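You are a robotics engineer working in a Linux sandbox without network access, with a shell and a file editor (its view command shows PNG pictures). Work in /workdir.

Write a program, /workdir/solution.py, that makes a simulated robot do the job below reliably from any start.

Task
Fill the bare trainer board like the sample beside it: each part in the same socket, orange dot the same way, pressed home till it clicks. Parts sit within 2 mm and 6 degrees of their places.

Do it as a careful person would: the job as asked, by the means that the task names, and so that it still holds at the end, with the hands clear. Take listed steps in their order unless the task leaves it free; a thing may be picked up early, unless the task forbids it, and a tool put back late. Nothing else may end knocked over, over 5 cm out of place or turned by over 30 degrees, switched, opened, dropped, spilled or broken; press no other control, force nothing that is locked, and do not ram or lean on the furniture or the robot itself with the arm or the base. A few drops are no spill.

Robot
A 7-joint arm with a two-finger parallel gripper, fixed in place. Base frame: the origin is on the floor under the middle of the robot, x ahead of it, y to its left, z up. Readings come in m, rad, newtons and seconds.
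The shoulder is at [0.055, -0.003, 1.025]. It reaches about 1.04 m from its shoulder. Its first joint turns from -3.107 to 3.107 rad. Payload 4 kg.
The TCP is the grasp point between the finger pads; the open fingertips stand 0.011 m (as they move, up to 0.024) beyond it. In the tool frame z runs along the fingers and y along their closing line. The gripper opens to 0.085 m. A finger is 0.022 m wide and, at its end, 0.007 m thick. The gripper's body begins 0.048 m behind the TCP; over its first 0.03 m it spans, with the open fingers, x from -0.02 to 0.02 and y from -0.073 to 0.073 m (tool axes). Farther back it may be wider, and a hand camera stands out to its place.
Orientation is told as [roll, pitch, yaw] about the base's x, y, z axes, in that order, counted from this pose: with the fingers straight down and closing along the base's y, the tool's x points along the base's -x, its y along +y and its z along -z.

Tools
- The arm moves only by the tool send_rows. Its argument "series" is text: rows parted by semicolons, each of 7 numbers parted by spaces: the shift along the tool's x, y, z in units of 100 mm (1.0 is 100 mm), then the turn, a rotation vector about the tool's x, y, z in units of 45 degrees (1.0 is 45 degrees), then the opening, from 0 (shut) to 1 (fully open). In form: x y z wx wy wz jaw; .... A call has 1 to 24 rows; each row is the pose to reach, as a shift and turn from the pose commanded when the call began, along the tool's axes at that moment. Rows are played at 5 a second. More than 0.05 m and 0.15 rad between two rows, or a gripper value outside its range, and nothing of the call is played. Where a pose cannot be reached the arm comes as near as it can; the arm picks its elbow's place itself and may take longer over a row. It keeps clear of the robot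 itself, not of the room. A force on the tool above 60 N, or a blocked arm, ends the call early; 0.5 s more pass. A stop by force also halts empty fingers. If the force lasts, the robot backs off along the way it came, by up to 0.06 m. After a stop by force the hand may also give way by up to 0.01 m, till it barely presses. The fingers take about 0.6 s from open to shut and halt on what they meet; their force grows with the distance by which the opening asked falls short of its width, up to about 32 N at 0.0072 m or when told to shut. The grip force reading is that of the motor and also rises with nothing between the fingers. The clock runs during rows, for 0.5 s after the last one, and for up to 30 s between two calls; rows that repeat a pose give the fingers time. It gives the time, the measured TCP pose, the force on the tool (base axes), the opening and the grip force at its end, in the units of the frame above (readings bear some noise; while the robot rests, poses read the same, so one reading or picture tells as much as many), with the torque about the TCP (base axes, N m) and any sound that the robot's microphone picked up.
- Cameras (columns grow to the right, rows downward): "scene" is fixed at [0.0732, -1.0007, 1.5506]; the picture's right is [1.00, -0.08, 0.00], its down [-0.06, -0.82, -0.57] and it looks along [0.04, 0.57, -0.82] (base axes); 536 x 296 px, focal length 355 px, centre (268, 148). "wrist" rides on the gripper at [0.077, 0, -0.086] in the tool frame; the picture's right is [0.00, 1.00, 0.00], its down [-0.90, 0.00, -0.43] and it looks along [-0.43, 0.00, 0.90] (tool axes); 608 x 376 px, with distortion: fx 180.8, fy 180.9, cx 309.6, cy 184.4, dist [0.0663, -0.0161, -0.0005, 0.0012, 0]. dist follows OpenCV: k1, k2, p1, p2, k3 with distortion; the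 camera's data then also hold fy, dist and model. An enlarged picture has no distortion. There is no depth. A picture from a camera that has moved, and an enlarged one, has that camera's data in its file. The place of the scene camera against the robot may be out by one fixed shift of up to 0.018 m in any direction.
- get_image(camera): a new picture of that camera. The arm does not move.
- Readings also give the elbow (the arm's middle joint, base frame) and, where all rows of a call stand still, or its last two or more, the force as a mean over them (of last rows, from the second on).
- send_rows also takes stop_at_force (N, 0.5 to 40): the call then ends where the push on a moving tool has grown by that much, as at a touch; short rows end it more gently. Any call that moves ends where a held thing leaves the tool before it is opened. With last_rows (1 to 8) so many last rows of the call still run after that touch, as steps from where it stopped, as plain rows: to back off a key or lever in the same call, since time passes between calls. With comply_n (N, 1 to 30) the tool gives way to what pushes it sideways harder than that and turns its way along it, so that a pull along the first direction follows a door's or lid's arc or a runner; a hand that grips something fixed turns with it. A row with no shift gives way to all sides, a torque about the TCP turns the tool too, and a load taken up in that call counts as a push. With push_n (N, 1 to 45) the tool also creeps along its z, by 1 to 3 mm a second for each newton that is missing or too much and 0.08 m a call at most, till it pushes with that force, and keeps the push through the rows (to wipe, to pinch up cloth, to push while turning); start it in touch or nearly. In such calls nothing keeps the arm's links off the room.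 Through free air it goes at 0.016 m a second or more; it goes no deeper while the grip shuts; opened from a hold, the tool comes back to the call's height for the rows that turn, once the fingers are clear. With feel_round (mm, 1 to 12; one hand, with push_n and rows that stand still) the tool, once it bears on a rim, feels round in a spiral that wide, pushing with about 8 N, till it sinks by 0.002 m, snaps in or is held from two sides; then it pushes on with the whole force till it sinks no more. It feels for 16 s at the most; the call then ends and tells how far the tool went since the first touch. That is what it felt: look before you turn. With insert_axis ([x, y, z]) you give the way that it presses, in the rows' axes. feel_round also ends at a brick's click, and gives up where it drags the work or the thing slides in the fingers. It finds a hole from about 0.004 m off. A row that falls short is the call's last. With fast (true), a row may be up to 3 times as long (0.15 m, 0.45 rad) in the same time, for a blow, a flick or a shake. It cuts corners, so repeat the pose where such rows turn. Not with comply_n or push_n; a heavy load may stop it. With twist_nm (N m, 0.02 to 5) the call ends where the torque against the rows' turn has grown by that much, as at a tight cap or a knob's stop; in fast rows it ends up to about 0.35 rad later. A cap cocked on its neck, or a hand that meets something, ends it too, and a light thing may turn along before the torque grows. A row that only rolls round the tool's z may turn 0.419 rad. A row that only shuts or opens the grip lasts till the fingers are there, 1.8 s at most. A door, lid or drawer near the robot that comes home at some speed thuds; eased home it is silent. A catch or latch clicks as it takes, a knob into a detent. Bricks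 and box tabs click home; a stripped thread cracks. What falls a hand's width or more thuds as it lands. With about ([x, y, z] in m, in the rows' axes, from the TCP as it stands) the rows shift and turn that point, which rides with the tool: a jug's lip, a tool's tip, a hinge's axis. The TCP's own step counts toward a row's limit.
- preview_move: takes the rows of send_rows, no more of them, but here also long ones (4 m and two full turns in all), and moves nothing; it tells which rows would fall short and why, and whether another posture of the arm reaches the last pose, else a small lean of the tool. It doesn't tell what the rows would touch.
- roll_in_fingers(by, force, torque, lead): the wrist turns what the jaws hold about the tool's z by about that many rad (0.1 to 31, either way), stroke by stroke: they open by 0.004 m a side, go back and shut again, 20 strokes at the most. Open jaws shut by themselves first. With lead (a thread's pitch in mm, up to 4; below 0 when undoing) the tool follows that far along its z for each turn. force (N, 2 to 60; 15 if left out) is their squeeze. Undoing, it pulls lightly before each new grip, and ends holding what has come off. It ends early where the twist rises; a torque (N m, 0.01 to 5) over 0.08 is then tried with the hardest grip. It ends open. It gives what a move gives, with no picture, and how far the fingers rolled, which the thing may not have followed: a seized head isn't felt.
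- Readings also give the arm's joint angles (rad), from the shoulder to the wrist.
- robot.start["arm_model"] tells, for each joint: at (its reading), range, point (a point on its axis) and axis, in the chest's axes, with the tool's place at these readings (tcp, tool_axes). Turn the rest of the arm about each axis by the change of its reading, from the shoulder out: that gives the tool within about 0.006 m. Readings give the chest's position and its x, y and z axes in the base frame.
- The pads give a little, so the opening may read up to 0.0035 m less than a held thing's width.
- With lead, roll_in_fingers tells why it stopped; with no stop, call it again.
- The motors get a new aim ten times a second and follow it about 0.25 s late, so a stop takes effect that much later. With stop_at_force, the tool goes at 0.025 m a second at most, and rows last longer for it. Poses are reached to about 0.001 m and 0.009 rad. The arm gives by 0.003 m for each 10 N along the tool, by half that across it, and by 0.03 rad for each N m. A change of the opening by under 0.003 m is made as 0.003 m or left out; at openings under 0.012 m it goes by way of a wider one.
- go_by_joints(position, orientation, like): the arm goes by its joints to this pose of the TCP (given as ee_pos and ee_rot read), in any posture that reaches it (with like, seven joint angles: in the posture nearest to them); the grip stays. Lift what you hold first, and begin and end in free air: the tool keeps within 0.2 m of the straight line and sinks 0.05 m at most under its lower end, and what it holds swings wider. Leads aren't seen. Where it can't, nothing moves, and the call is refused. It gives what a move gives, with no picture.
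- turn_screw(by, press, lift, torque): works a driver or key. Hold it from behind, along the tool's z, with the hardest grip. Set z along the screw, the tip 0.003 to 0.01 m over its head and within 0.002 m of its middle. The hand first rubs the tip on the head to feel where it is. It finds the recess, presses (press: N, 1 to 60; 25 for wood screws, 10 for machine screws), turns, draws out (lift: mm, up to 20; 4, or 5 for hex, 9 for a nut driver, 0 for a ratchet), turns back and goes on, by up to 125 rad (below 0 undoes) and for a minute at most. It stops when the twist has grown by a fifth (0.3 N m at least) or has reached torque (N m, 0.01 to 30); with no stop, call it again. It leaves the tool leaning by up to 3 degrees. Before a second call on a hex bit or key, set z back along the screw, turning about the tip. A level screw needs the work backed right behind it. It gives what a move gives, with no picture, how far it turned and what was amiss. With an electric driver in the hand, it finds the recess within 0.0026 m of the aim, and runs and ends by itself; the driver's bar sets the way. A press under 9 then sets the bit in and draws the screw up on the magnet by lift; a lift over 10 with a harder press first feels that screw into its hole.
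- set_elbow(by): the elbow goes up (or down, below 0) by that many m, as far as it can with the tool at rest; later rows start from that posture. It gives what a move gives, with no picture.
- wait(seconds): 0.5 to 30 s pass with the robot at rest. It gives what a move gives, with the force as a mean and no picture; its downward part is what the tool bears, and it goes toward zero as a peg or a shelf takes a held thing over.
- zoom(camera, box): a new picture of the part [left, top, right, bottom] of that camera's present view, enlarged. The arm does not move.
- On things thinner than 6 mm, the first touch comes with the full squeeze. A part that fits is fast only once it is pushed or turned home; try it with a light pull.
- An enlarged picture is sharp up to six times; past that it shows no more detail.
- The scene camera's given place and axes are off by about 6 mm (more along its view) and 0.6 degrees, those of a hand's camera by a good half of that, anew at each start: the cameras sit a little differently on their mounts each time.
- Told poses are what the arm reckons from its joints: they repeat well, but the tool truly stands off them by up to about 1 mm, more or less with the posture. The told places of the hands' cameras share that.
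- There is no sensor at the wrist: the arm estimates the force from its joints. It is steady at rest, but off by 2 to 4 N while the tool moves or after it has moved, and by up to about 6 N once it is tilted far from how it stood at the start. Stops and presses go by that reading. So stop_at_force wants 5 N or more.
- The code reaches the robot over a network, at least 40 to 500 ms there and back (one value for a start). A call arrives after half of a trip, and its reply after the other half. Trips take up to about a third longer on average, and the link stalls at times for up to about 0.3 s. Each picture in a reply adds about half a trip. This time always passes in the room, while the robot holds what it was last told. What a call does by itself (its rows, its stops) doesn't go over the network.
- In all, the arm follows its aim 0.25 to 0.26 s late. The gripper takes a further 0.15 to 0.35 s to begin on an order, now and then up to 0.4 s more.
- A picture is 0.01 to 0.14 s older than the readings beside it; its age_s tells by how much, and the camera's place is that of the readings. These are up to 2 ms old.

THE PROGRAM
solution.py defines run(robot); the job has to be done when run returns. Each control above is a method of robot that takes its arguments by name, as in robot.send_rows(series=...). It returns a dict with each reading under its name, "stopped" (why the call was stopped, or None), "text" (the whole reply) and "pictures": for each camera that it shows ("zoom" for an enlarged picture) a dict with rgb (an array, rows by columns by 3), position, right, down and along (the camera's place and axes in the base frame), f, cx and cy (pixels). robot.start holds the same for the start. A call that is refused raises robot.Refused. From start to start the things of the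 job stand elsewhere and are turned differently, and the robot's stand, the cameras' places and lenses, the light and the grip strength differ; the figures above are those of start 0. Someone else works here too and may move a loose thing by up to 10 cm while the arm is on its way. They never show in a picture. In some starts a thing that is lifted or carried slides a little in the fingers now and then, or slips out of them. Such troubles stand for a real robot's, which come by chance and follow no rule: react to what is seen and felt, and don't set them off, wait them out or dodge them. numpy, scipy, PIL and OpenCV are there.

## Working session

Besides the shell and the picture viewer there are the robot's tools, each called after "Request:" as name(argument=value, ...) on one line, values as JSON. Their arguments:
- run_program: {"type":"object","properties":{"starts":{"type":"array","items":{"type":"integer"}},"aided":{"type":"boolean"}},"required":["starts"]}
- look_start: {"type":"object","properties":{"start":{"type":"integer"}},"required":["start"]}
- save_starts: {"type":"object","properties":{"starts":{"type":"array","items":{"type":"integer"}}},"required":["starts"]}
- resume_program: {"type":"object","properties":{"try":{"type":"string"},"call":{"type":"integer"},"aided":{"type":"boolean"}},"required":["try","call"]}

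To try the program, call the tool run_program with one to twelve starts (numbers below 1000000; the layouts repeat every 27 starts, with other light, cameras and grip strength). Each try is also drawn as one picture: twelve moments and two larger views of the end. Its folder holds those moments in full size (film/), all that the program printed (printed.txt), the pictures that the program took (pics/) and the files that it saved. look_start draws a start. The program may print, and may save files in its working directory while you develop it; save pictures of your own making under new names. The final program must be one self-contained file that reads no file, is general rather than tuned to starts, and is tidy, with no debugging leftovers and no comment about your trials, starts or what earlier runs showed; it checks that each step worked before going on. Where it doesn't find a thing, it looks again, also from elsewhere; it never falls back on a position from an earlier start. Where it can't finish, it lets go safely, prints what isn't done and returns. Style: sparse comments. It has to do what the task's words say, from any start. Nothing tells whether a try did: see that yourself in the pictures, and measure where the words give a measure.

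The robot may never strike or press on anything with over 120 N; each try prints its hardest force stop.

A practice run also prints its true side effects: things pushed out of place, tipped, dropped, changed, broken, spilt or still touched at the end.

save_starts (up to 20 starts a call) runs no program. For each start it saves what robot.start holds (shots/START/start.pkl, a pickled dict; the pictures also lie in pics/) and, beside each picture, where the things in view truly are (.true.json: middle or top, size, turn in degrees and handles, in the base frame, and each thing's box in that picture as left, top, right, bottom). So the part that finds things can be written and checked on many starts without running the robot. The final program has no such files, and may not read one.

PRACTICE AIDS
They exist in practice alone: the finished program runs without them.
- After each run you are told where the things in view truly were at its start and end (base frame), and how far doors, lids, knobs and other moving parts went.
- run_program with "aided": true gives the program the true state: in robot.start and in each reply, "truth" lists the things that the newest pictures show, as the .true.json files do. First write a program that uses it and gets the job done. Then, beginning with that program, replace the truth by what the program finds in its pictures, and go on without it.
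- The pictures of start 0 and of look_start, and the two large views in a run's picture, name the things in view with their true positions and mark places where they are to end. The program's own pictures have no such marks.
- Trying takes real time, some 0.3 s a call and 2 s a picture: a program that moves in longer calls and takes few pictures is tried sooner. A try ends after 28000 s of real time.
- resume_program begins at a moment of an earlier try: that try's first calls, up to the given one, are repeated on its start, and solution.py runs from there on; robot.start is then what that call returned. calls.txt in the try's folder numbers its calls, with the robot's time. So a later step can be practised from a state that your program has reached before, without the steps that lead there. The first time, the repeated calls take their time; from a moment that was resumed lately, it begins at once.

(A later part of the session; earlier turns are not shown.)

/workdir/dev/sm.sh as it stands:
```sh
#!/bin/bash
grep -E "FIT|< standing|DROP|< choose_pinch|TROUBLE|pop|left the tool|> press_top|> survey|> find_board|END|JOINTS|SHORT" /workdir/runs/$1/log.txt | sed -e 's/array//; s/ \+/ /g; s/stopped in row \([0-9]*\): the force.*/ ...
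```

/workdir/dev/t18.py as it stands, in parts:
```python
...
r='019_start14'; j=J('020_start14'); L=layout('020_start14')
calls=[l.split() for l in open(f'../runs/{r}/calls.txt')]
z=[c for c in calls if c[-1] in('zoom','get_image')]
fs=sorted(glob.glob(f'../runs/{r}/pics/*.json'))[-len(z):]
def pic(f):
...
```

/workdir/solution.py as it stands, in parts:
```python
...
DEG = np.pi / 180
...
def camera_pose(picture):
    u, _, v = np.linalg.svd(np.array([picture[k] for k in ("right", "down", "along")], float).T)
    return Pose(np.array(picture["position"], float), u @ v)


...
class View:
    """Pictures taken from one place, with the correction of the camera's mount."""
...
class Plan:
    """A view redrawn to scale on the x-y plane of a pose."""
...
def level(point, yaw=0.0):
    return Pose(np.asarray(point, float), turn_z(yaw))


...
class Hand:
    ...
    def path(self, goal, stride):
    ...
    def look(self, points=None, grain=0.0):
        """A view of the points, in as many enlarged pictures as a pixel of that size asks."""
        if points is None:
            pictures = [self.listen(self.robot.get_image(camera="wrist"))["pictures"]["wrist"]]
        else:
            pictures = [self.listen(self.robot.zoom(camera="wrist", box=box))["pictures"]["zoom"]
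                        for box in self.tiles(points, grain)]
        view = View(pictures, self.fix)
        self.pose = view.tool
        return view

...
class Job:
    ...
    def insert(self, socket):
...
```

```bash
cd /workdir/dev; cat > fin.py <<'EOF'
import json,glob,sys,cv2,numpy as np,os
sys.path.insert(0,'/workdir')
from solution import *
T={24:((.04,-.585),(-.149,-.592,178)),25:((.09,-.585),(-.096,-.553,-175)),26:((-.01,-.585),(-.189,-.622,179)),
1001:((.09,-.535),(-.083,-.542,-177)),1013:((.04,-.485),(-.133,-.465,174)),1027:((.04,-.535),(-.134,-.565,176)),
1042:((-.01,-.535),(-.205,-.537,179)),1058:((.14,-.585),(-.051,-.6,175)),1075:((.04,-.485),(-.15,-.473,178)),
1093:((.09,-.485),(-.102,-.457,177)),1112:((.14,-.585),(-.051,-.6,175)),1132:((.09,-.585),(-.096,-.553,-175))}
def load(f):
    d=json.load(open(f)); d['rgb']=cv2.imread(f[:-4]+'png')[...,::-1]; return d
tiles=[]
for s,(b,m) in T.items():
    fs=sorted(glob.glob(f'/workdir/runs/036_start{s}/pics/*zoom.json'))
    groups=[]
    for f in fs:
        d=json.load(open(f))
        p=np.array(d['position'])
        if groups and np.linalg.norm(groups[-1][0]-p)<1e-3: groups[-1][1].append(f)
        else: groups.append((p,[f]))
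    gs=min((g for g in groups[:8] if len(g[1])>=3),key=lambda g:np.linalg.norm(g[0][:2]-m[:2]))
    gb=[g for g in groups if len(g[1])>=3][-1]
    row=[]
    for g,c,yaw,z in((gs,m[:2],m[2]-180,.7915),(gb,b,0,.7915)):
        v=View([load(f) for f in g[1]])
        pl=Plan(v,level([*c,z],yaw*DEG),np.array([.155,.125]),0.0005)
        row.append(np.ascontiguousarray(pl.rgb[::-1,:,::-1]).astype(np.uint8))
    im=np.hstack(row+[np.zeros((row[0].shape[0],8,3),np.uint8)]); cv2.putText(im,str(s),(3,14),0,0.5,(0,255,255),1); tiles.append(im)
for k in range(2):
    t=tiles[6*k:6*k+6]
    cv2.imwrite(f'/tmp/fin{k}.png',np.vstack([np.hstack(t[i:i+2]) for i in range(0,6,2)]))
EOF
python3 -W ignore fin.py; head -c 600 ../runs/036_start24/pics/371_zoom.json
```

```text
{"position": [0.0421, -0.6183, 0.9614], "right": [-1.0, -0.0016, 0.0003], "down": [-0.0013, 0.9009, 0.434], "along": [-0.0011, 0.434, -0.9009], "f": 951.3, "cx": 37.5, "cy": 237.6, "age_s": 0.026}
```

View /tmp/fin0.png

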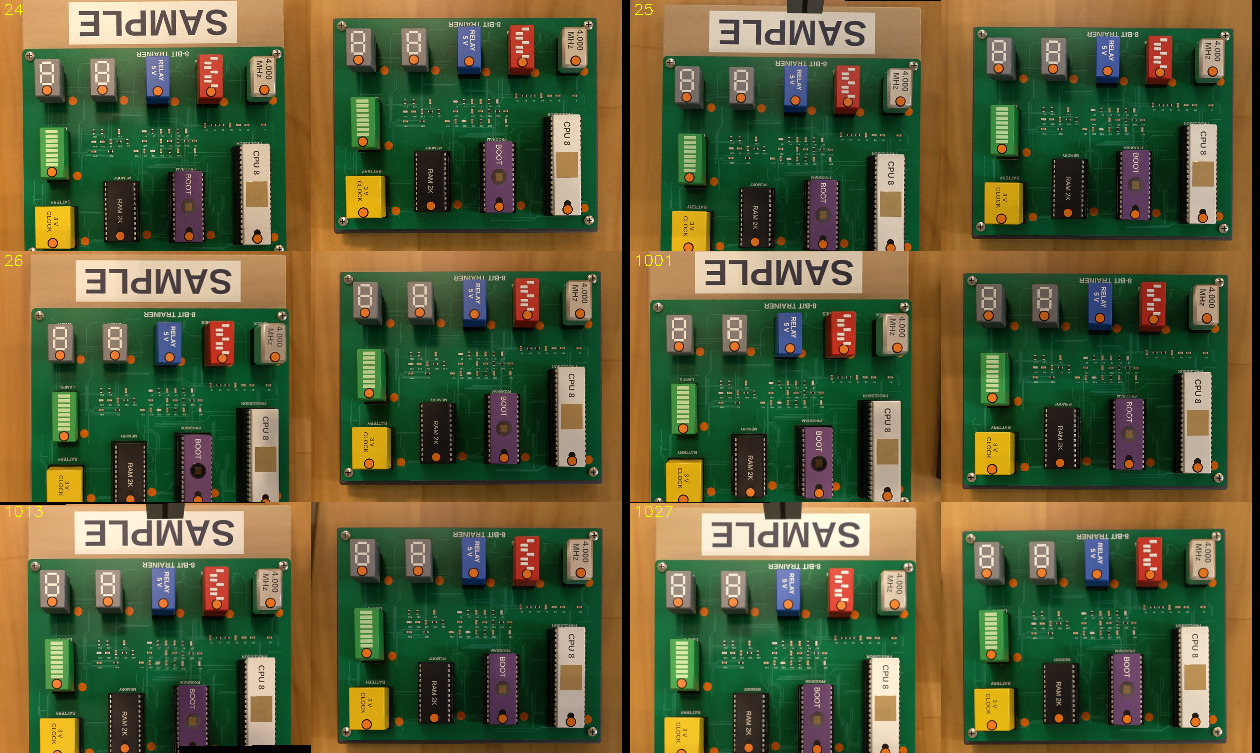

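View /tmp/fin1.png

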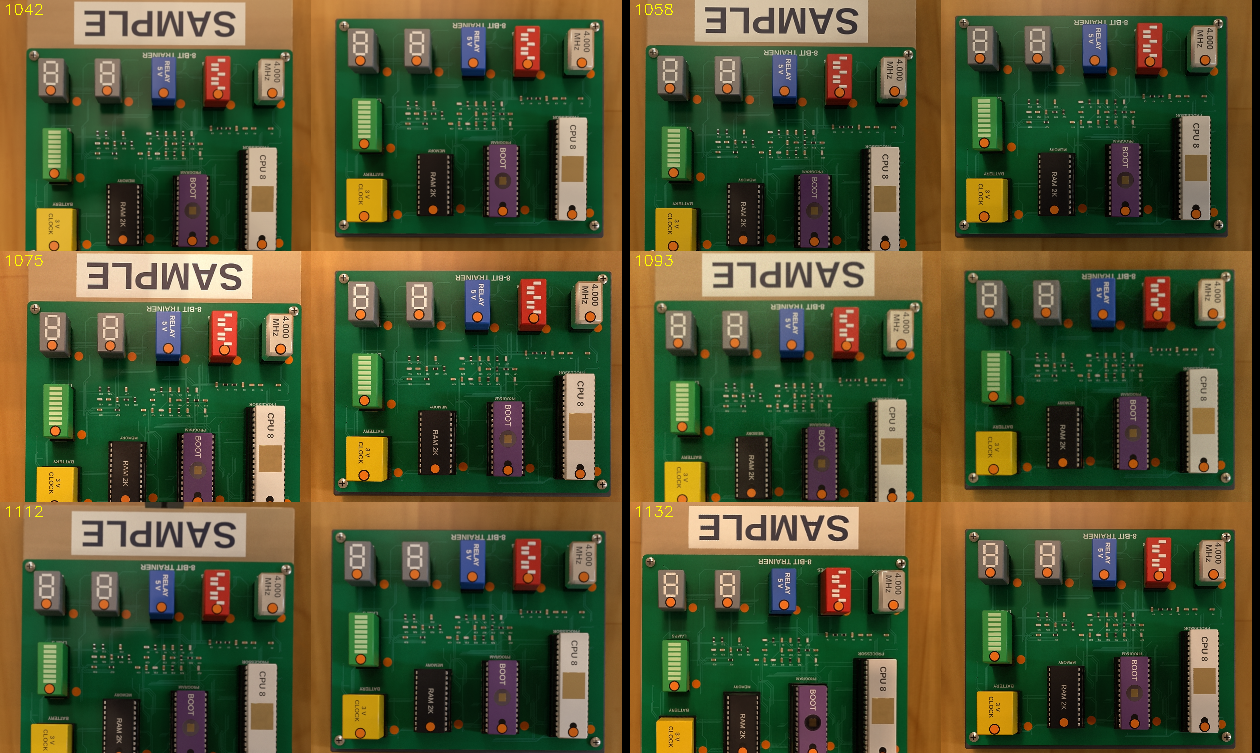

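```bash
cd /workdir/dev; cat > mv.py <<'EOF'
import json,glob,sys,cv2,numpy as np,os
r,x,y=sys.argv[1],float(sys.argv[2]),float(sys.argv[3]); os.chdir('/workdir/runs/'+r)
sys.path.insert(0,'/workdir')
from solution import *
calls=[l.split() for l in open('calls.txt')]
z=[c for c in calls if c[-1] in('zoom','get_image')]
fs=sorted(glob.glob('pics/*.json'))[-len(z):]
ims=[]
for c,f in zip(z,fs):
    d=json.load(open(f)); d['rgb']=cv2.imread(f[:-4]+'png')[...,::-1]
    if 'zoom' not in f: continue
    pl=Plan(View([d]),level([x,y,0.772]),0.24,0.001)
    if pl.seen[110:130,110:130].mean()>0.5:
        im=np.ascontiguousarray(pl.rgb[::-1,:,::-1]).astype(np.uint8)
        cv2.drawMarker(im,(120,120),(255,0,255),0,8,1)
        cv2.putText(im,'%s %ss z%.3f'%(c[0],c[1],d['position'][2]),(3,14),0,0.45,(0,255,255),1); ims.append(im)
ims=ims[-20:]
cols=5; ims+=[ims[0]*0]*(-len(ims)%cols)
cv2.imwrite(sys.argv[4],np.vstack([np.hstack(ims[i:i+cols]) for i in range(0,len(ims),cols)]))
EOF
python3 -W ignore mv.py 036_start24 0.266 -0.492 /tmp/a.png; python3 -W ignore mv.py 036_start1132 0.221 -0.75 /tmp/b.png
```

```text
(no output)
```

View /tmp/a.png

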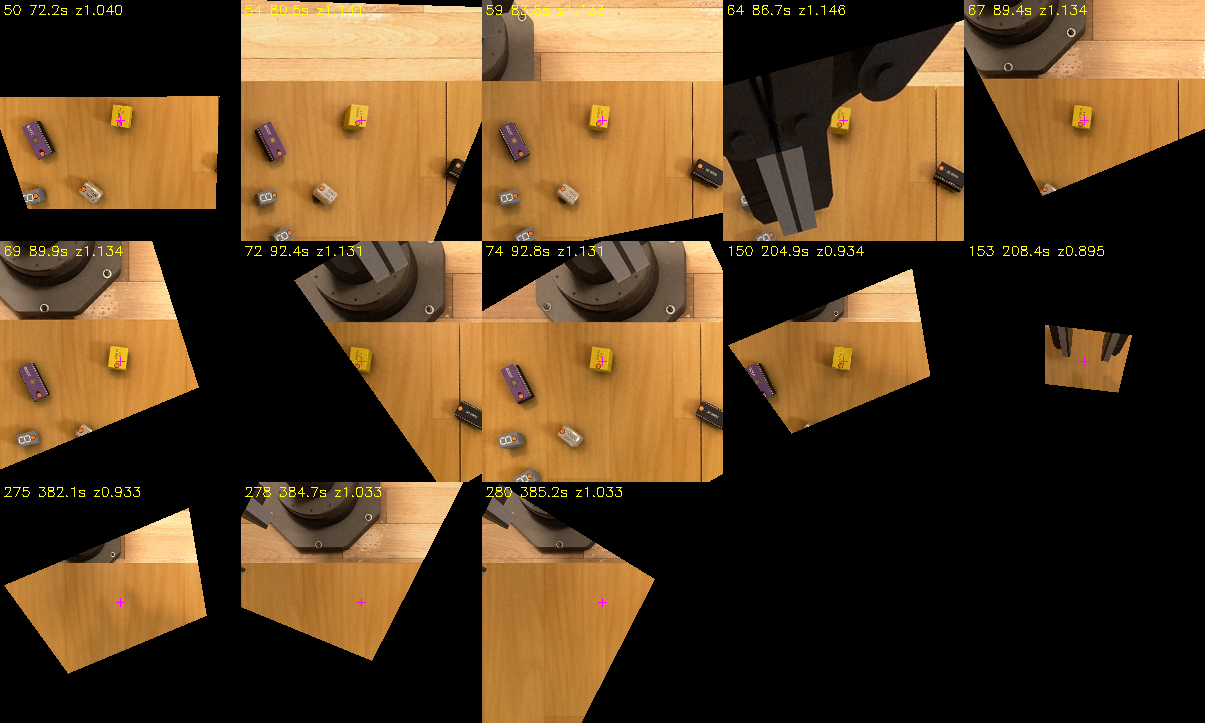

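View /tmp/b.png

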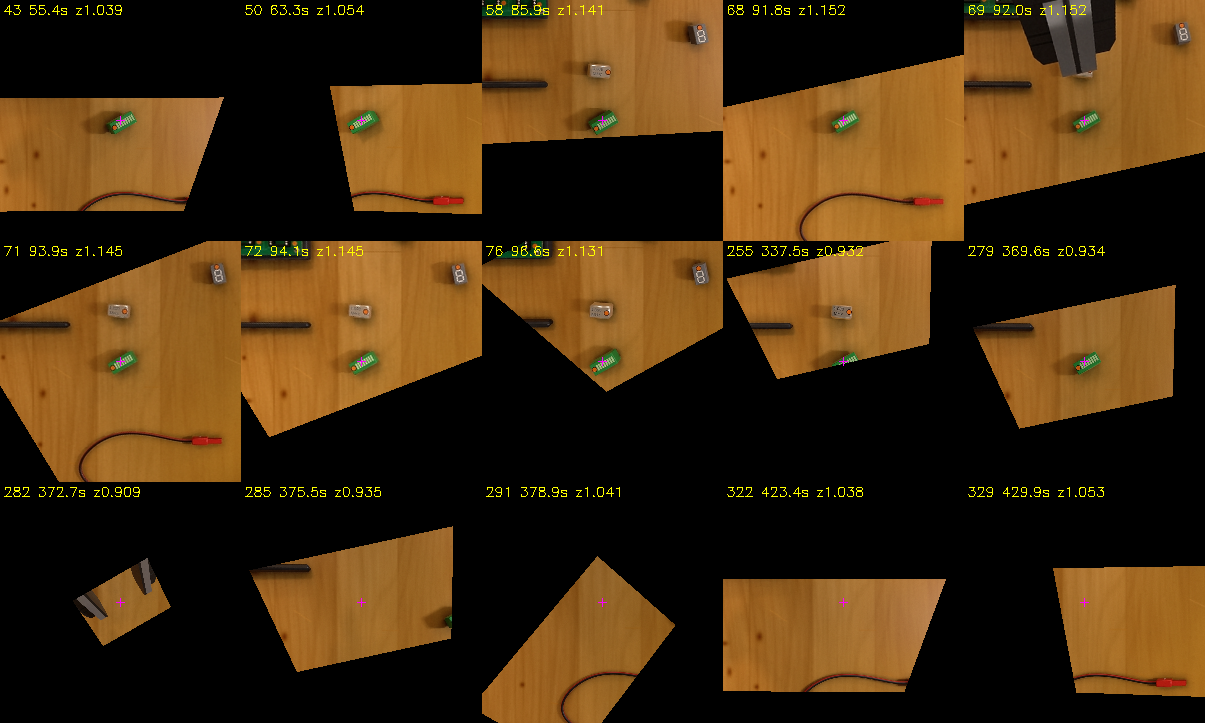

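Request:
run_program(starts=[2025,2028,2029,2031,2032,2033,2034,2035,2036])

```text
start 2025: the program ran to its end; ended at 434 s after 340 calls; force stops 0; side effects: none; picture: runs/037_start2025/film.png
truly, at the start (base frame, m): white ceramic chip middle [0.313, -0.502, 0.766], turned 159.0 degrees; purple boot chip middle [0.198, -0.569, 0.766], turned -69.0 degrees; black carrier chip middle [0.335, -0.651, 0.766], turned 54.0 degrees; battery module middle [0.259, -0.514, 0.767], turned 153.0 degrees; lamp bar middle [0.083, -0.764, 0.767], turned 175.0 degrees; clock oscillator middle [0.236, -0.697, 0.767], turned 64.0 degrees; switch block middle [0.31, -0.562, 0.767], turned 84.0 degrees; tape relay middle [0.245, -0.613, 0.767], turned -79.0 degrees; digit display middle [0.286, -0.644, 0.767], turned -7.0 degrees; digit display middle [0.214, -0.747, 0.767], turned 47.0 degrees
truly, at the end (base frame, m): white ceramic chip middle [0.092, -0.609, 0.784], turned -180.0 degrees; purple boot chip middle [0.057, -0.615, 0.784], turned -180.0 degrees; black carrier chip middle [0.022, -0.617, 0.784], turned 180.0 degrees; battery module middle [-0.012, -0.625, 0.785], turned -180.0 degrees; lamp bar middle [-0.012, -0.587, 0.785], turned -180.0 degrees; clock oscillator middle [0.096, -0.549, 0.785], turned 180.0 degrees; switch block middle [0.069, -0.549, 0.785], turned 180.0 degrees; tape relay middle [0.042, -0.549, 0.785], turned 180.0 degrees; digit display middle [-0.014, -0.549, 0.785], turned 180.0 degrees; digit display middle [0.014, -0.549, 0.785], turned -180.0 degrees; bare trainer board middle [0.04, -0.585, 0.771], turned -180.0 degrees; flux brush middle [0.04, -0.719, 0.766], turned 180.0 degrees; finished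 sample board middle [-0.153, -0.566, 0.776], turned 175.0 degrees; scrap tray middle [-0.09, -0.745, 0.77], turned 180.0 degrees; glass dish middle [-0.19, -0.76, 0.772], turned 180.0 degrees; red power plug middle [0.255, -0.83, 0.764], turned 180.0 degrees
Done: all parts are in place and have clicked home.

start 2028: the program ran to its end; ended at 463 s after 363 calls; force stops 0; side effects: none; picture: runs/037_start2028/film.png
truly, at the start (base frame, m): white ceramic chip middle [0.219, -0.47, 0.766], turned -81.0 degrees; purple boot chip middle [0.21, -0.397, 0.766], turned 91.0 degrees; black carrier chip middle [0.153, -0.431, 0.766], turned 54.0 degrees; battery module middle [0.059, -0.579, 0.767], turned -113.0 degrees; lamp bar middle [0.111, -0.577, 0.767], turned -120.0 degrees; clock oscillator middle [0.163, -0.694, 0.767], turned 104.0 degrees; switch block middle [0.16, -0.385, 0.767], turned -43.0 degrees; tape relay middle [0.169, -0.566, 0.767], turned -24.0 degrees; digit display middle [0.179, -0.649, 0.767], turned -140.0 degrees; digit display middle [0.15, -0.475, 0.767], turned -61.0 degrees; bare trainer board middle [0.04, -0.485, 0.771], turned 180.0 degrees; flux brush middle [0.04, -0.619, 0.766], turned 180.0 degrees; debug probe middle [0.346, -0.628, 0.764], turned 180.0 degrees; finished sample board middle [-0.137, -0.499, 0.776], turned 177.0 degrees; dead logic chip middle [-0.07, -0.645, 0.768], turned 175.0 degrees; red power plug middle [0.255, -0.73, 0.764], turned 180.0 degrees
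truly, at the end (base frame, m): white ceramic chip middle [0.092, -0.51, 0.784], turned -180.0 degrees; purple boot chip middle [0.057, -0.516, 0.784], turned -180.0 degrees; black carrier chip middle [0.022, -0.518, 0.784], turned -180.0 degrees; battery module middle [-0.012, -0.526, 0.785], turned -180.0 degrees; lamp bar middle [-0.012, -0.488, 0.785], turned -180.0 degrees; clock oscillator middle [0.095, -0.45, 0.785], turned -180.0 degrees; switch block middle [0.068, -0.45, 0.785], turned -179.0 degrees; tape relay middle [0.041, -0.45, 0.785], turned -180.0 degrees; digit display middle [-0.015, -0.45, 0.785], turned 180.0 degrees; digit display middle [0.013, -0.45, 0.785], turned -180.0 degrees; bare trainer board middle [0.04, -0.486, 0.771], turned -180.0 degrees; flux brush middle [0.04, -0.619, 0.766], turned 180.0 degrees; finished sample board middle [-0.137, -0.499, 0.776], turned 177.0 degrees; dead logic chip middle [-0.07, -0.645, 0.768], turned 175.0 degrees; dead logic chip middle [-0.09, -0.647, 0.768], turned -179.0 degrees; scrap tray middle [-0.09, -0.645, 0.77], turned 180.0 degrees
Done: all parts are in place and have clicked home.

start 2029: the program ran to its end; ended at 454 s after 362 calls; force stops 0; side effects: none; picture: runs/037_start2029/film.png
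truly, at the start (base frame, m): white ceramic chip middle [0.125, -0.517, 0.766], turned 157.0 degrees; purple boot chip middle [0.118, -0.601, 0.766], turned 103.0 degrees; black carrier chip middle [0.175, -0.597, 0.766], turned -95.0 degrees; battery module middle [0.198, -0.525, 0.767], turned 148.0 degrees; lamp bar middle [0.125, -0.667, 0.767], turned -13.0 degrees; clock oscillator middle [0.117, -0.452, 0.767], turned -30.0 degrees; switch block middle [0.262, -0.58, 0.767], turned -162.0 degrees; tape relay middle [0.218, -0.601, 0.767], turned -1.0 degrees; digit display middle [0.225, -0.647, 0.767], turned 41.0 degrees; digit display middle [0.308, -0.503, 0.767], turned -49.0 degrees
truly, at the end (base frame, m): white ceramic chip middle [0.042, -0.559, 0.784], turned -180.0 degrees; purple boot chip middle [0.007, -0.565, 0.784], turned -180.0 degrees; black carrier chip middle [-0.028, -0.567, 0.784], turned -180.0 degrees; battery module middle [-0.062, -0.575, 0.785], turned -180.0 degrees; lamp bar middle [-0.062, -0.537, 0.785], turned -180.0 degrees; clock oscillator middle [0.046, -0.499, 0.785], turned -179.0 degrees; switch block middle [0.019, -0.499, 0.785], turned -180.0 degrees; tape relay middle [-0.008, -0.499, 0.785], turned -180.0 degrees; digit display middle [-0.064, -0.499, 0.785], turned -179.0 degrees; digit display middle [-0.036, -0.499, 0.785], turned -180.0 degrees; bare trainer board middle [-0.01, -0.535, 0.771], turned -180.0 degrees; flux brush middle [-0.01, -0.669, 0.766], turned 180.0 degrees; finished sample board middle [-0.199, -0.518, 0.776], turned 177.0 degrees; dead logic chip middle [-0.12, -0.695, 0.768], turned 175.0 degrees; dead logic chip middle [-0.14, -0.697, 0.768], turned -179.0 degrees; scrap tray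 middle [-0.14, -0.695, 0.77], turned 180.0 degrees
Trying again: the lamp bar has moved
Done: all parts are in place and have clicked home.

start 2031: the program ran to its end; ended at 436 s after 325 calls; force stops 0; side effects: none; picture: runs/037_start2031/film.png
truly, at the start (base frame, m): white ceramic chip middle [0.234, -0.608, 0.766], turned 112.0 degrees; purple boot chip middle [0.238, -0.712, 0.766], turned -156.0 degrees; black carrier chip middle [0.14, -0.439, 0.766], turned 97.0 degrees; battery module middle [0.096, -0.622, 0.767], turned -11.0 degrees; lamp bar middle [0.191, -0.539, 0.767], turned -55.0 degrees; clock oscillator middle [0.336, -0.53, 0.767], turned 42.0 degrees; switch block middle [0.277, -0.439, 0.767], turned 78.0 degrees; tape relay middle [0.291, -0.615, 0.767], turned -101.0 degrees; digit display middle [0.152, -0.605, 0.767], turned -38.0 degrees; digit display middle [0.205, -0.481, 0.767], turned 75.0 degrees; bare trainer board middle [0.04, -0.535, 0.771], turned 180.0 degrees; finished sample board middle [-0.132, -0.519, 0.776], turned 180.0 degrees; flux brush middle [0.04, -0.669, 0.766], turned 180.0 degrees
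truly, at the end (base frame, m): white ceramic chip middle [0.092, -0.559, 0.784], turned 180.0 degrees; purple boot chip middle [0.057, -0.565, 0.784], turned 180.0 degrees; black carrier chip middle [0.022, -0.567, 0.784], turned -180.0 degrees; battery module middle [-0.012, -0.575, 0.785], turned 180.0 degrees; lamp bar middle [-0.012, -0.537, 0.785], turned 180.0 degrees; clock oscillator middle [0.096, -0.499, 0.785], turned 180.0 degrees; switch block middle [0.069, -0.499, 0.785], turned 180.0 degrees; tape relay middle [0.042, -0.499, 0.785], turned 180.0 degrees; digit display middle [0.014, -0.499, 0.785], turned 179.0 degrees; digit display middle [-0.014, -0.499, 0.785], turned 180.0 degrees; bare trainer board middle [0.04, -0.535, 0.771], turned -180.0 degrees; finished sample board middle [-0.132, -0.519, 0.776], turned 180.0 degrees; flux brush middle [0.04, -0.669, 0.766], turned 180.0 degrees; scrap tray middle [-0.09, -0.695, 0.77], turned 180.0 degrees; glass dish middle [-0.19, -0.71, 0.772], turned 180.0 degrees; adapter board middle [-0.13, -0.78, 0.765], turned -172.0 degrees
Done: all parts are in place and have clicked home.

start 2032: the program ran to its end; ended at 508 s after 344 calls; force stops 0; side effects: none; picture: runs/037_start2032/film.png
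truly, at the start (base frame, m): white ceramic chip middle [0.272, -0.679, 0.766], turned -48.0 degrees; purple boot chip middle [0.184, -0.621, 0.766], turned 10.0 degrees; black carrier chip middle [0.345, -0.601, 0.766], turned -49.0 degrees; battery module middle [0.242, -0.564, 0.767], turned -150.0 degrees; lamp bar middle [0.157, -0.685, 0.767], turned -145.0 degrees; clock oscillator middle [0.269, -0.612, 0.767], turned 55.0 degrees; switch block middle [0.208, -0.518, 0.767], turned -66.0 degrees; tape relay middle [0.386, -0.532, 0.767], turned 47.0 degrees; digit display middle [0.203, -0.713, 0.767], turned -96.0 degrees; digit display middle [0.283, -0.556, 0.767], turned -70.0 degrees
truly, at the end (base frame, m): white ceramic chip middle [0.092, -0.609, 0.784], turned 180.0 degrees; purple boot chip middle [0.056, -0.615, 0.784], turned 180.0 degrees; black carrier chip middle [0.021, -0.617, 0.784], turned 180.0 degrees; battery module middle [-0.013, -0.625, 0.785], turned -180.0 degrees; lamp bar middle [-0.012, -0.587, 0.785], turned 180.0 degrees; clock oscillator middle [0.096, -0.549, 0.785], turned 180.0 degrees; switch block middle [0.069, -0.549, 0.785], turned 180.0 degrees; tape relay middle [0.042, -0.549, 0.785], turned 180.0 degrees; digit display middle [0.014, -0.549, 0.785], turned 180.0 degrees; digit display middle [-0.014, -0.549, 0.785], turned 179.0 degrees; bare trainer board middle [0.04, -0.585, 0.771], turned 180.0 degrees; flux brush middle [0.04, -0.719, 0.766], turned 180.0 degrees; finished sample board middle [-0.137, -0.59, 0.776], turned -171.0 degrees; dead logic chip middle [-0.07, -0.745, 0.768], turned 175.0 degrees; dead logic chip middle [-0.09, -0.747, 0.768], turned -179.0 degrees; scrap tray middle [-0.09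, -0.745, 0.77], turned 180.0 degrees
Trying again: the black chip has moved
Done: all parts are in place and have clicked home.

start 2033: the program ran to its end; ended at 443 s after 323 calls; force stops 0; side effects: none; picture: runs/037_start2033/film.png
truly, at the start (base frame, m): white ceramic chip middle [0.187, -0.453, 0.766], turned -144.0 degrees; purple boot chip middle [0.298, -0.626, 0.766], turned -61.0 degrees; black carrier chip middle [0.301, -0.51, 0.766], turned 139.0 degrees; battery module middle [0.094, -0.643, 0.767], turned -141.0 degrees; lamp bar middle [0.095, -0.704, 0.767], turned 140.0 degrees; clock oscillator middle [0.15, -0.59, 0.767], turned 84.0 degrees; switch block middle [0.154, -0.686, 0.767], turned 168.0 degrees; tape relay middle [0.007, -0.443, 0.767], turned -34.0 degrees; digit display middle [0.101, -0.504, 0.767], turned -152.0 degrees; digit display middle [0.136, -0.626, 0.767], turned 37.0 degrees; bare trainer board middle [-0.01, -0.535, 0.771], turned 180.0 degrees; debug probe middle [0.296, -0.678, 0.764], turned 180.0 degrees; flux brush middle [-0.01, -0.669, 0.766], turned -180.0 degrees; red power plug middle [0.205, -0.78, 0.764], turned -180.0 degrees; finished sample board middle [-0.191, -0.533, 0.776], turned 172.0 degrees; green debug wire middle [0.378, -0.74, 0.785]
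truly, at the end (base frame, m): white ceramic chip middle [0.042, -0.559, 0.784], turned 180.0 degrees; purple boot chip middle [0.007, -0.565, 0.784], turned 180.0 degrees; black carrier chip middle [-0.028, -0.567, 0.784], turned -180.0 degrees; battery module middle [-0.062, -0.575, 0.785], turned -180.0 degrees; lamp bar middle [-0.062, -0.537, 0.785], turned -180.0 degrees; clock oscillator middle [0.046, -0.499, 0.785], turned -180.0 degrees; switch block middle [0.019, -0.499, 0.785], turned -180.0 degrees; tape relay middle [-0.008, -0.499, 0.785], turned -180.0 degrees; digit display middle [-0.064, -0.499, 0.785], turned -180.0 degrees; digit display middle [-0.036, -0.499, 0.785], turned -180.0 degrees; bare trainer board middle [-0.01, -0.535, 0.771], turned -180.0 degrees; flux brush middle [-0.01, -0.669, 0.766], turned -180.0 degrees; finished sample board middle [-0.191, -0.533, 0.776], turned 172.0 degrees; scrap tray middle [-0.14, -0.695, 0.77], turned 180.0 degrees; dead logic chip middle [-0.16, -0.699, 0.768], turned -173.0 degrees; glass dish middle [-0.24, -0.71, 0.772], turned 180.0 degrees
Done: all parts are in place and have clicked home.

start 2034: the program ran to its end; ended at 502 s after 329 calls; force stops 0; side effects: none; picture: runs/037_start2034/film.png
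truly, at the start (base frame, m): white ceramic chip middle [0.288, -0.692, 0.766], turned 102.0 degrees; purple boot chip middle [0.274, -0.509, 0.766], turned 138.0 degrees; black carrier chip middle [0.21, -0.67, 0.766], turned 81.0 degrees; battery module middle [0.266, -0.572, 0.767], turned -47.0 degrees; lamp bar middle [0.399, -0.555, 0.767], turned 60.0 degrees; clock oscillator middle [0.354, -0.468, 0.767], turned 31.0 degrees; switch block middle [0.284, -0.623, 0.767], turned 55.0 degrees; tape relay middle [0.216, -0.596, 0.767], turned -10.0 degrees; digit display middle [0.358, -0.571, 0.767], turned -140.0 degrees; digit display middle [0.378, -0.515, 0.767], turned -54.0 degrees; bare trainer board middle [0.09, -0.535, 0.771], turned 180.0 degrees; finished sample board middle [-0.1, -0.519, 0.776], turned -180.0 degrees; flux brush middle [0.09, -0.669, 0.766], turned 180.0 degrees; dead logic chip middle [-0.02, -0.695, 0.768], turned 175.0 degrees; dead logic chip middle [-0.04, -0.697, 0.768], turned -179.0 degrees; scrap tray middle [-0.04, -0.695, 0.77], turned 180.0 degrees
truly, at the end (base frame, m): white ceramic chip middle [0.142, -0.559, 0.784], turned -180.0 degrees; purple boot chip middle [0.107, -0.565, 0.784], turned -180.0 degrees; black carrier chip middle [0.072, -0.567, 0.784], turned -180.0 degrees; battery module middle [0.038, -0.575, 0.785], turned 180.0 degrees; lamp bar middle [0.038, -0.537, 0.785], turned -180.0 degrees; clock oscillator middle [0.146, -0.499, 0.785], turned 180.0 degrees; switch block middle [0.119, -0.499, 0.785], turned -180.0 degrees; tape relay middle [0.092, -0.499, 0.785], turned 180.0 degrees; digit display middle [0.036, -0.499, 0.785], turned -180.0 degrees; digit display middle [0.064,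 -0.499, 0.785], turned -180.0 degrees; bare trainer board middle [0.09, -0.535, 0.771], turned -180.0 degrees; flux brush middle [0.09, -0.669, 0.766], turned 180.0 degrees; finished sample board middle [-0.1, -0.519, 0.776], turned -180.0 degrees; dead logic chip middle [-0.02, -0.695, 0.768], turned 175.0 degrees; dead logic chip middle [-0.04, -0.697, 0.768], turned -179.0 degrees; scrap tray middle [-0.04, -0.695, 0.77], turned 180.0 degrees
Done: all parts are in place and have clicked home.

start 2035: the program ran to its end; ended at 437 s after 330 calls; force stops 0; side effects: none; picture: runs/037_start2035/film.png
truly, at the start (base frame, m): white ceramic chip middle [0.359, -0.554, 0.766], turned 59.0 degrees; purple boot chip middle [0.184, -0.487, 0.766], turned -151.0 degrees; black carrier chip middle [0.068, -0.634, 0.766], turned 94.0 degrees; battery module middle [0.33, -0.629, 0.767], turned -179.0 degrees; lamp bar middle [0.264, -0.57, 0.767], turned 37.0 degrees; clock oscillator middle [0.217, -0.7, 0.767], turned 128.0 degrees; switch block middle [0.366, -0.449, 0.767], turned -79.0 degrees; tape relay middle [0.155, -0.579, 0.767], turned -80.0 degrees; digit display middle [0.216, -0.656, 0.767], turned 35.0 degrees; digit display middle [0.299, -0.449, 0.767], turned -154.0 degrees
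truly, at the end (base frame, m): white ceramic chip middle [0.092, -0.559, 0.784], turned -180.0 degrees; purple boot chip middle [0.057, -0.565, 0.784], turned -180.0 degrees; black carrier chip middle [0.022, -0.567, 0.784], turned 180.0 degrees; battery module middle [-0.012, -0.575, 0.785], turned 180.0 degrees; lamp bar middle [-0.012, -0.537, 0.785], turned -180.0 degrees; clock oscillator middle [0.096, -0.499, 0.785], turned 180.0 degrees; switch block middle [0.069, -0.499, 0.785], turned -180.0 degrees; tape relay middle [0.042, -0.499, 0.785], turned -180.0 degrees; digit display middle [0.014, -0.499, 0.785], turned 180.0 degrees; digit display middle [-0.014, -0.499, 0.785], turned 180.0 degrees; bare trainer board middle [0.04, -0.535, 0.771], turned -180.0 degrees; flux brush middle [0.04, -0.672, 0.766], turned 180.0 degrees; finished sample board middle [-0.132, -0.568, 0.776], turned 179.0 degrees; dead logic chip middle [-0.07, -0.695, 0.768], turned 175.0 degrees; dead logic chip middle [-0.09, -0.697, 0.768], turned -179.0 degrees; scrap tray middle [-0.09, -0.695, 0.77], turned 180.0 degrees
Done: all parts are in place and have clicked home.

start 2036: the program ran to its end; ended at 439 s after 345 calls; force stops 0; side effects: none; picture: runs/037_start2036/film.png
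truly, at the start (base frame, m): white ceramic chip middle [0.156, -0.594, 0.766], turned -82.0 degrees; purple boot chip middle [0.287, -0.563, 0.766], turned 58.0 degrees; black carrier chip middle [0.156, -0.647, 0.766], turned 124.0 degrees; battery module middle [0.1, -0.549, 0.767], turned 3.0 degrees; lamp bar middle [0.209, -0.652, 0.767], turned -121.0 degrees; clock oscillator middle [0.232, -0.78, 0.767], turned -179.0 degrees; switch block middle [0.187, -0.492, 0.767], turned 114.0 degrees; tape relay middle [0.107, -0.673, 0.767], turned -121.0 degrees; digit display middle [0.255, -0.662, 0.767], turned 164.0 degrees; digit display middle [0.127, -0.502, 0.767], turned 84.0 degrees
truly, at the end (base frame, m): white ceramic chip middle [0.042, -0.609, 0.784], turned 180.0 degrees; purple boot chip middle [0.007, -0.615, 0.784], turned 180.0 degrees; black carrier chip middle [-0.028, -0.617, 0.784], turned 180.0 degrees; battery module middle [-0.062, -0.625, 0.785], turned 180.0 degrees; lamp bar middle [-0.062, -0.587, 0.785], turned 180.0 degrees; clock oscillator middle [0.046, -0.549, 0.785], turned 180.0 degrees; switch block middle [0.019, -0.549, 0.785], turned -180.0 degrees; tape relay middle [-0.008, -0.549, 0.785], turned 180.0 degrees; digit display middle [-0.036, -0.549, 0.785], turned 180.0 degrees; digit display middle [-0.064, -0.549, 0.785], turned -180.0 degrees; bare trainer board middle [-0.01, -0.585, 0.771], turned 180.0 degrees; flux brush middle [-0.01, -0.719, 0.766], turned 180.0 degrees; finished sample board middle [-0.203, -0.576, 0.776], turned -180.0 degrees; scrap tray middle [-0.14, -0.745, 0.77], turned 180.0 degrees; glass dish middle [-0.24, -0.76, 0.772], turned 180.0 degrees; adapter board middle [-0.18, -0.83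, 0.765], turned -172.0 degrees
Trying again: the lamp bar has moved
Done: all parts are in place and have clicked home.
```

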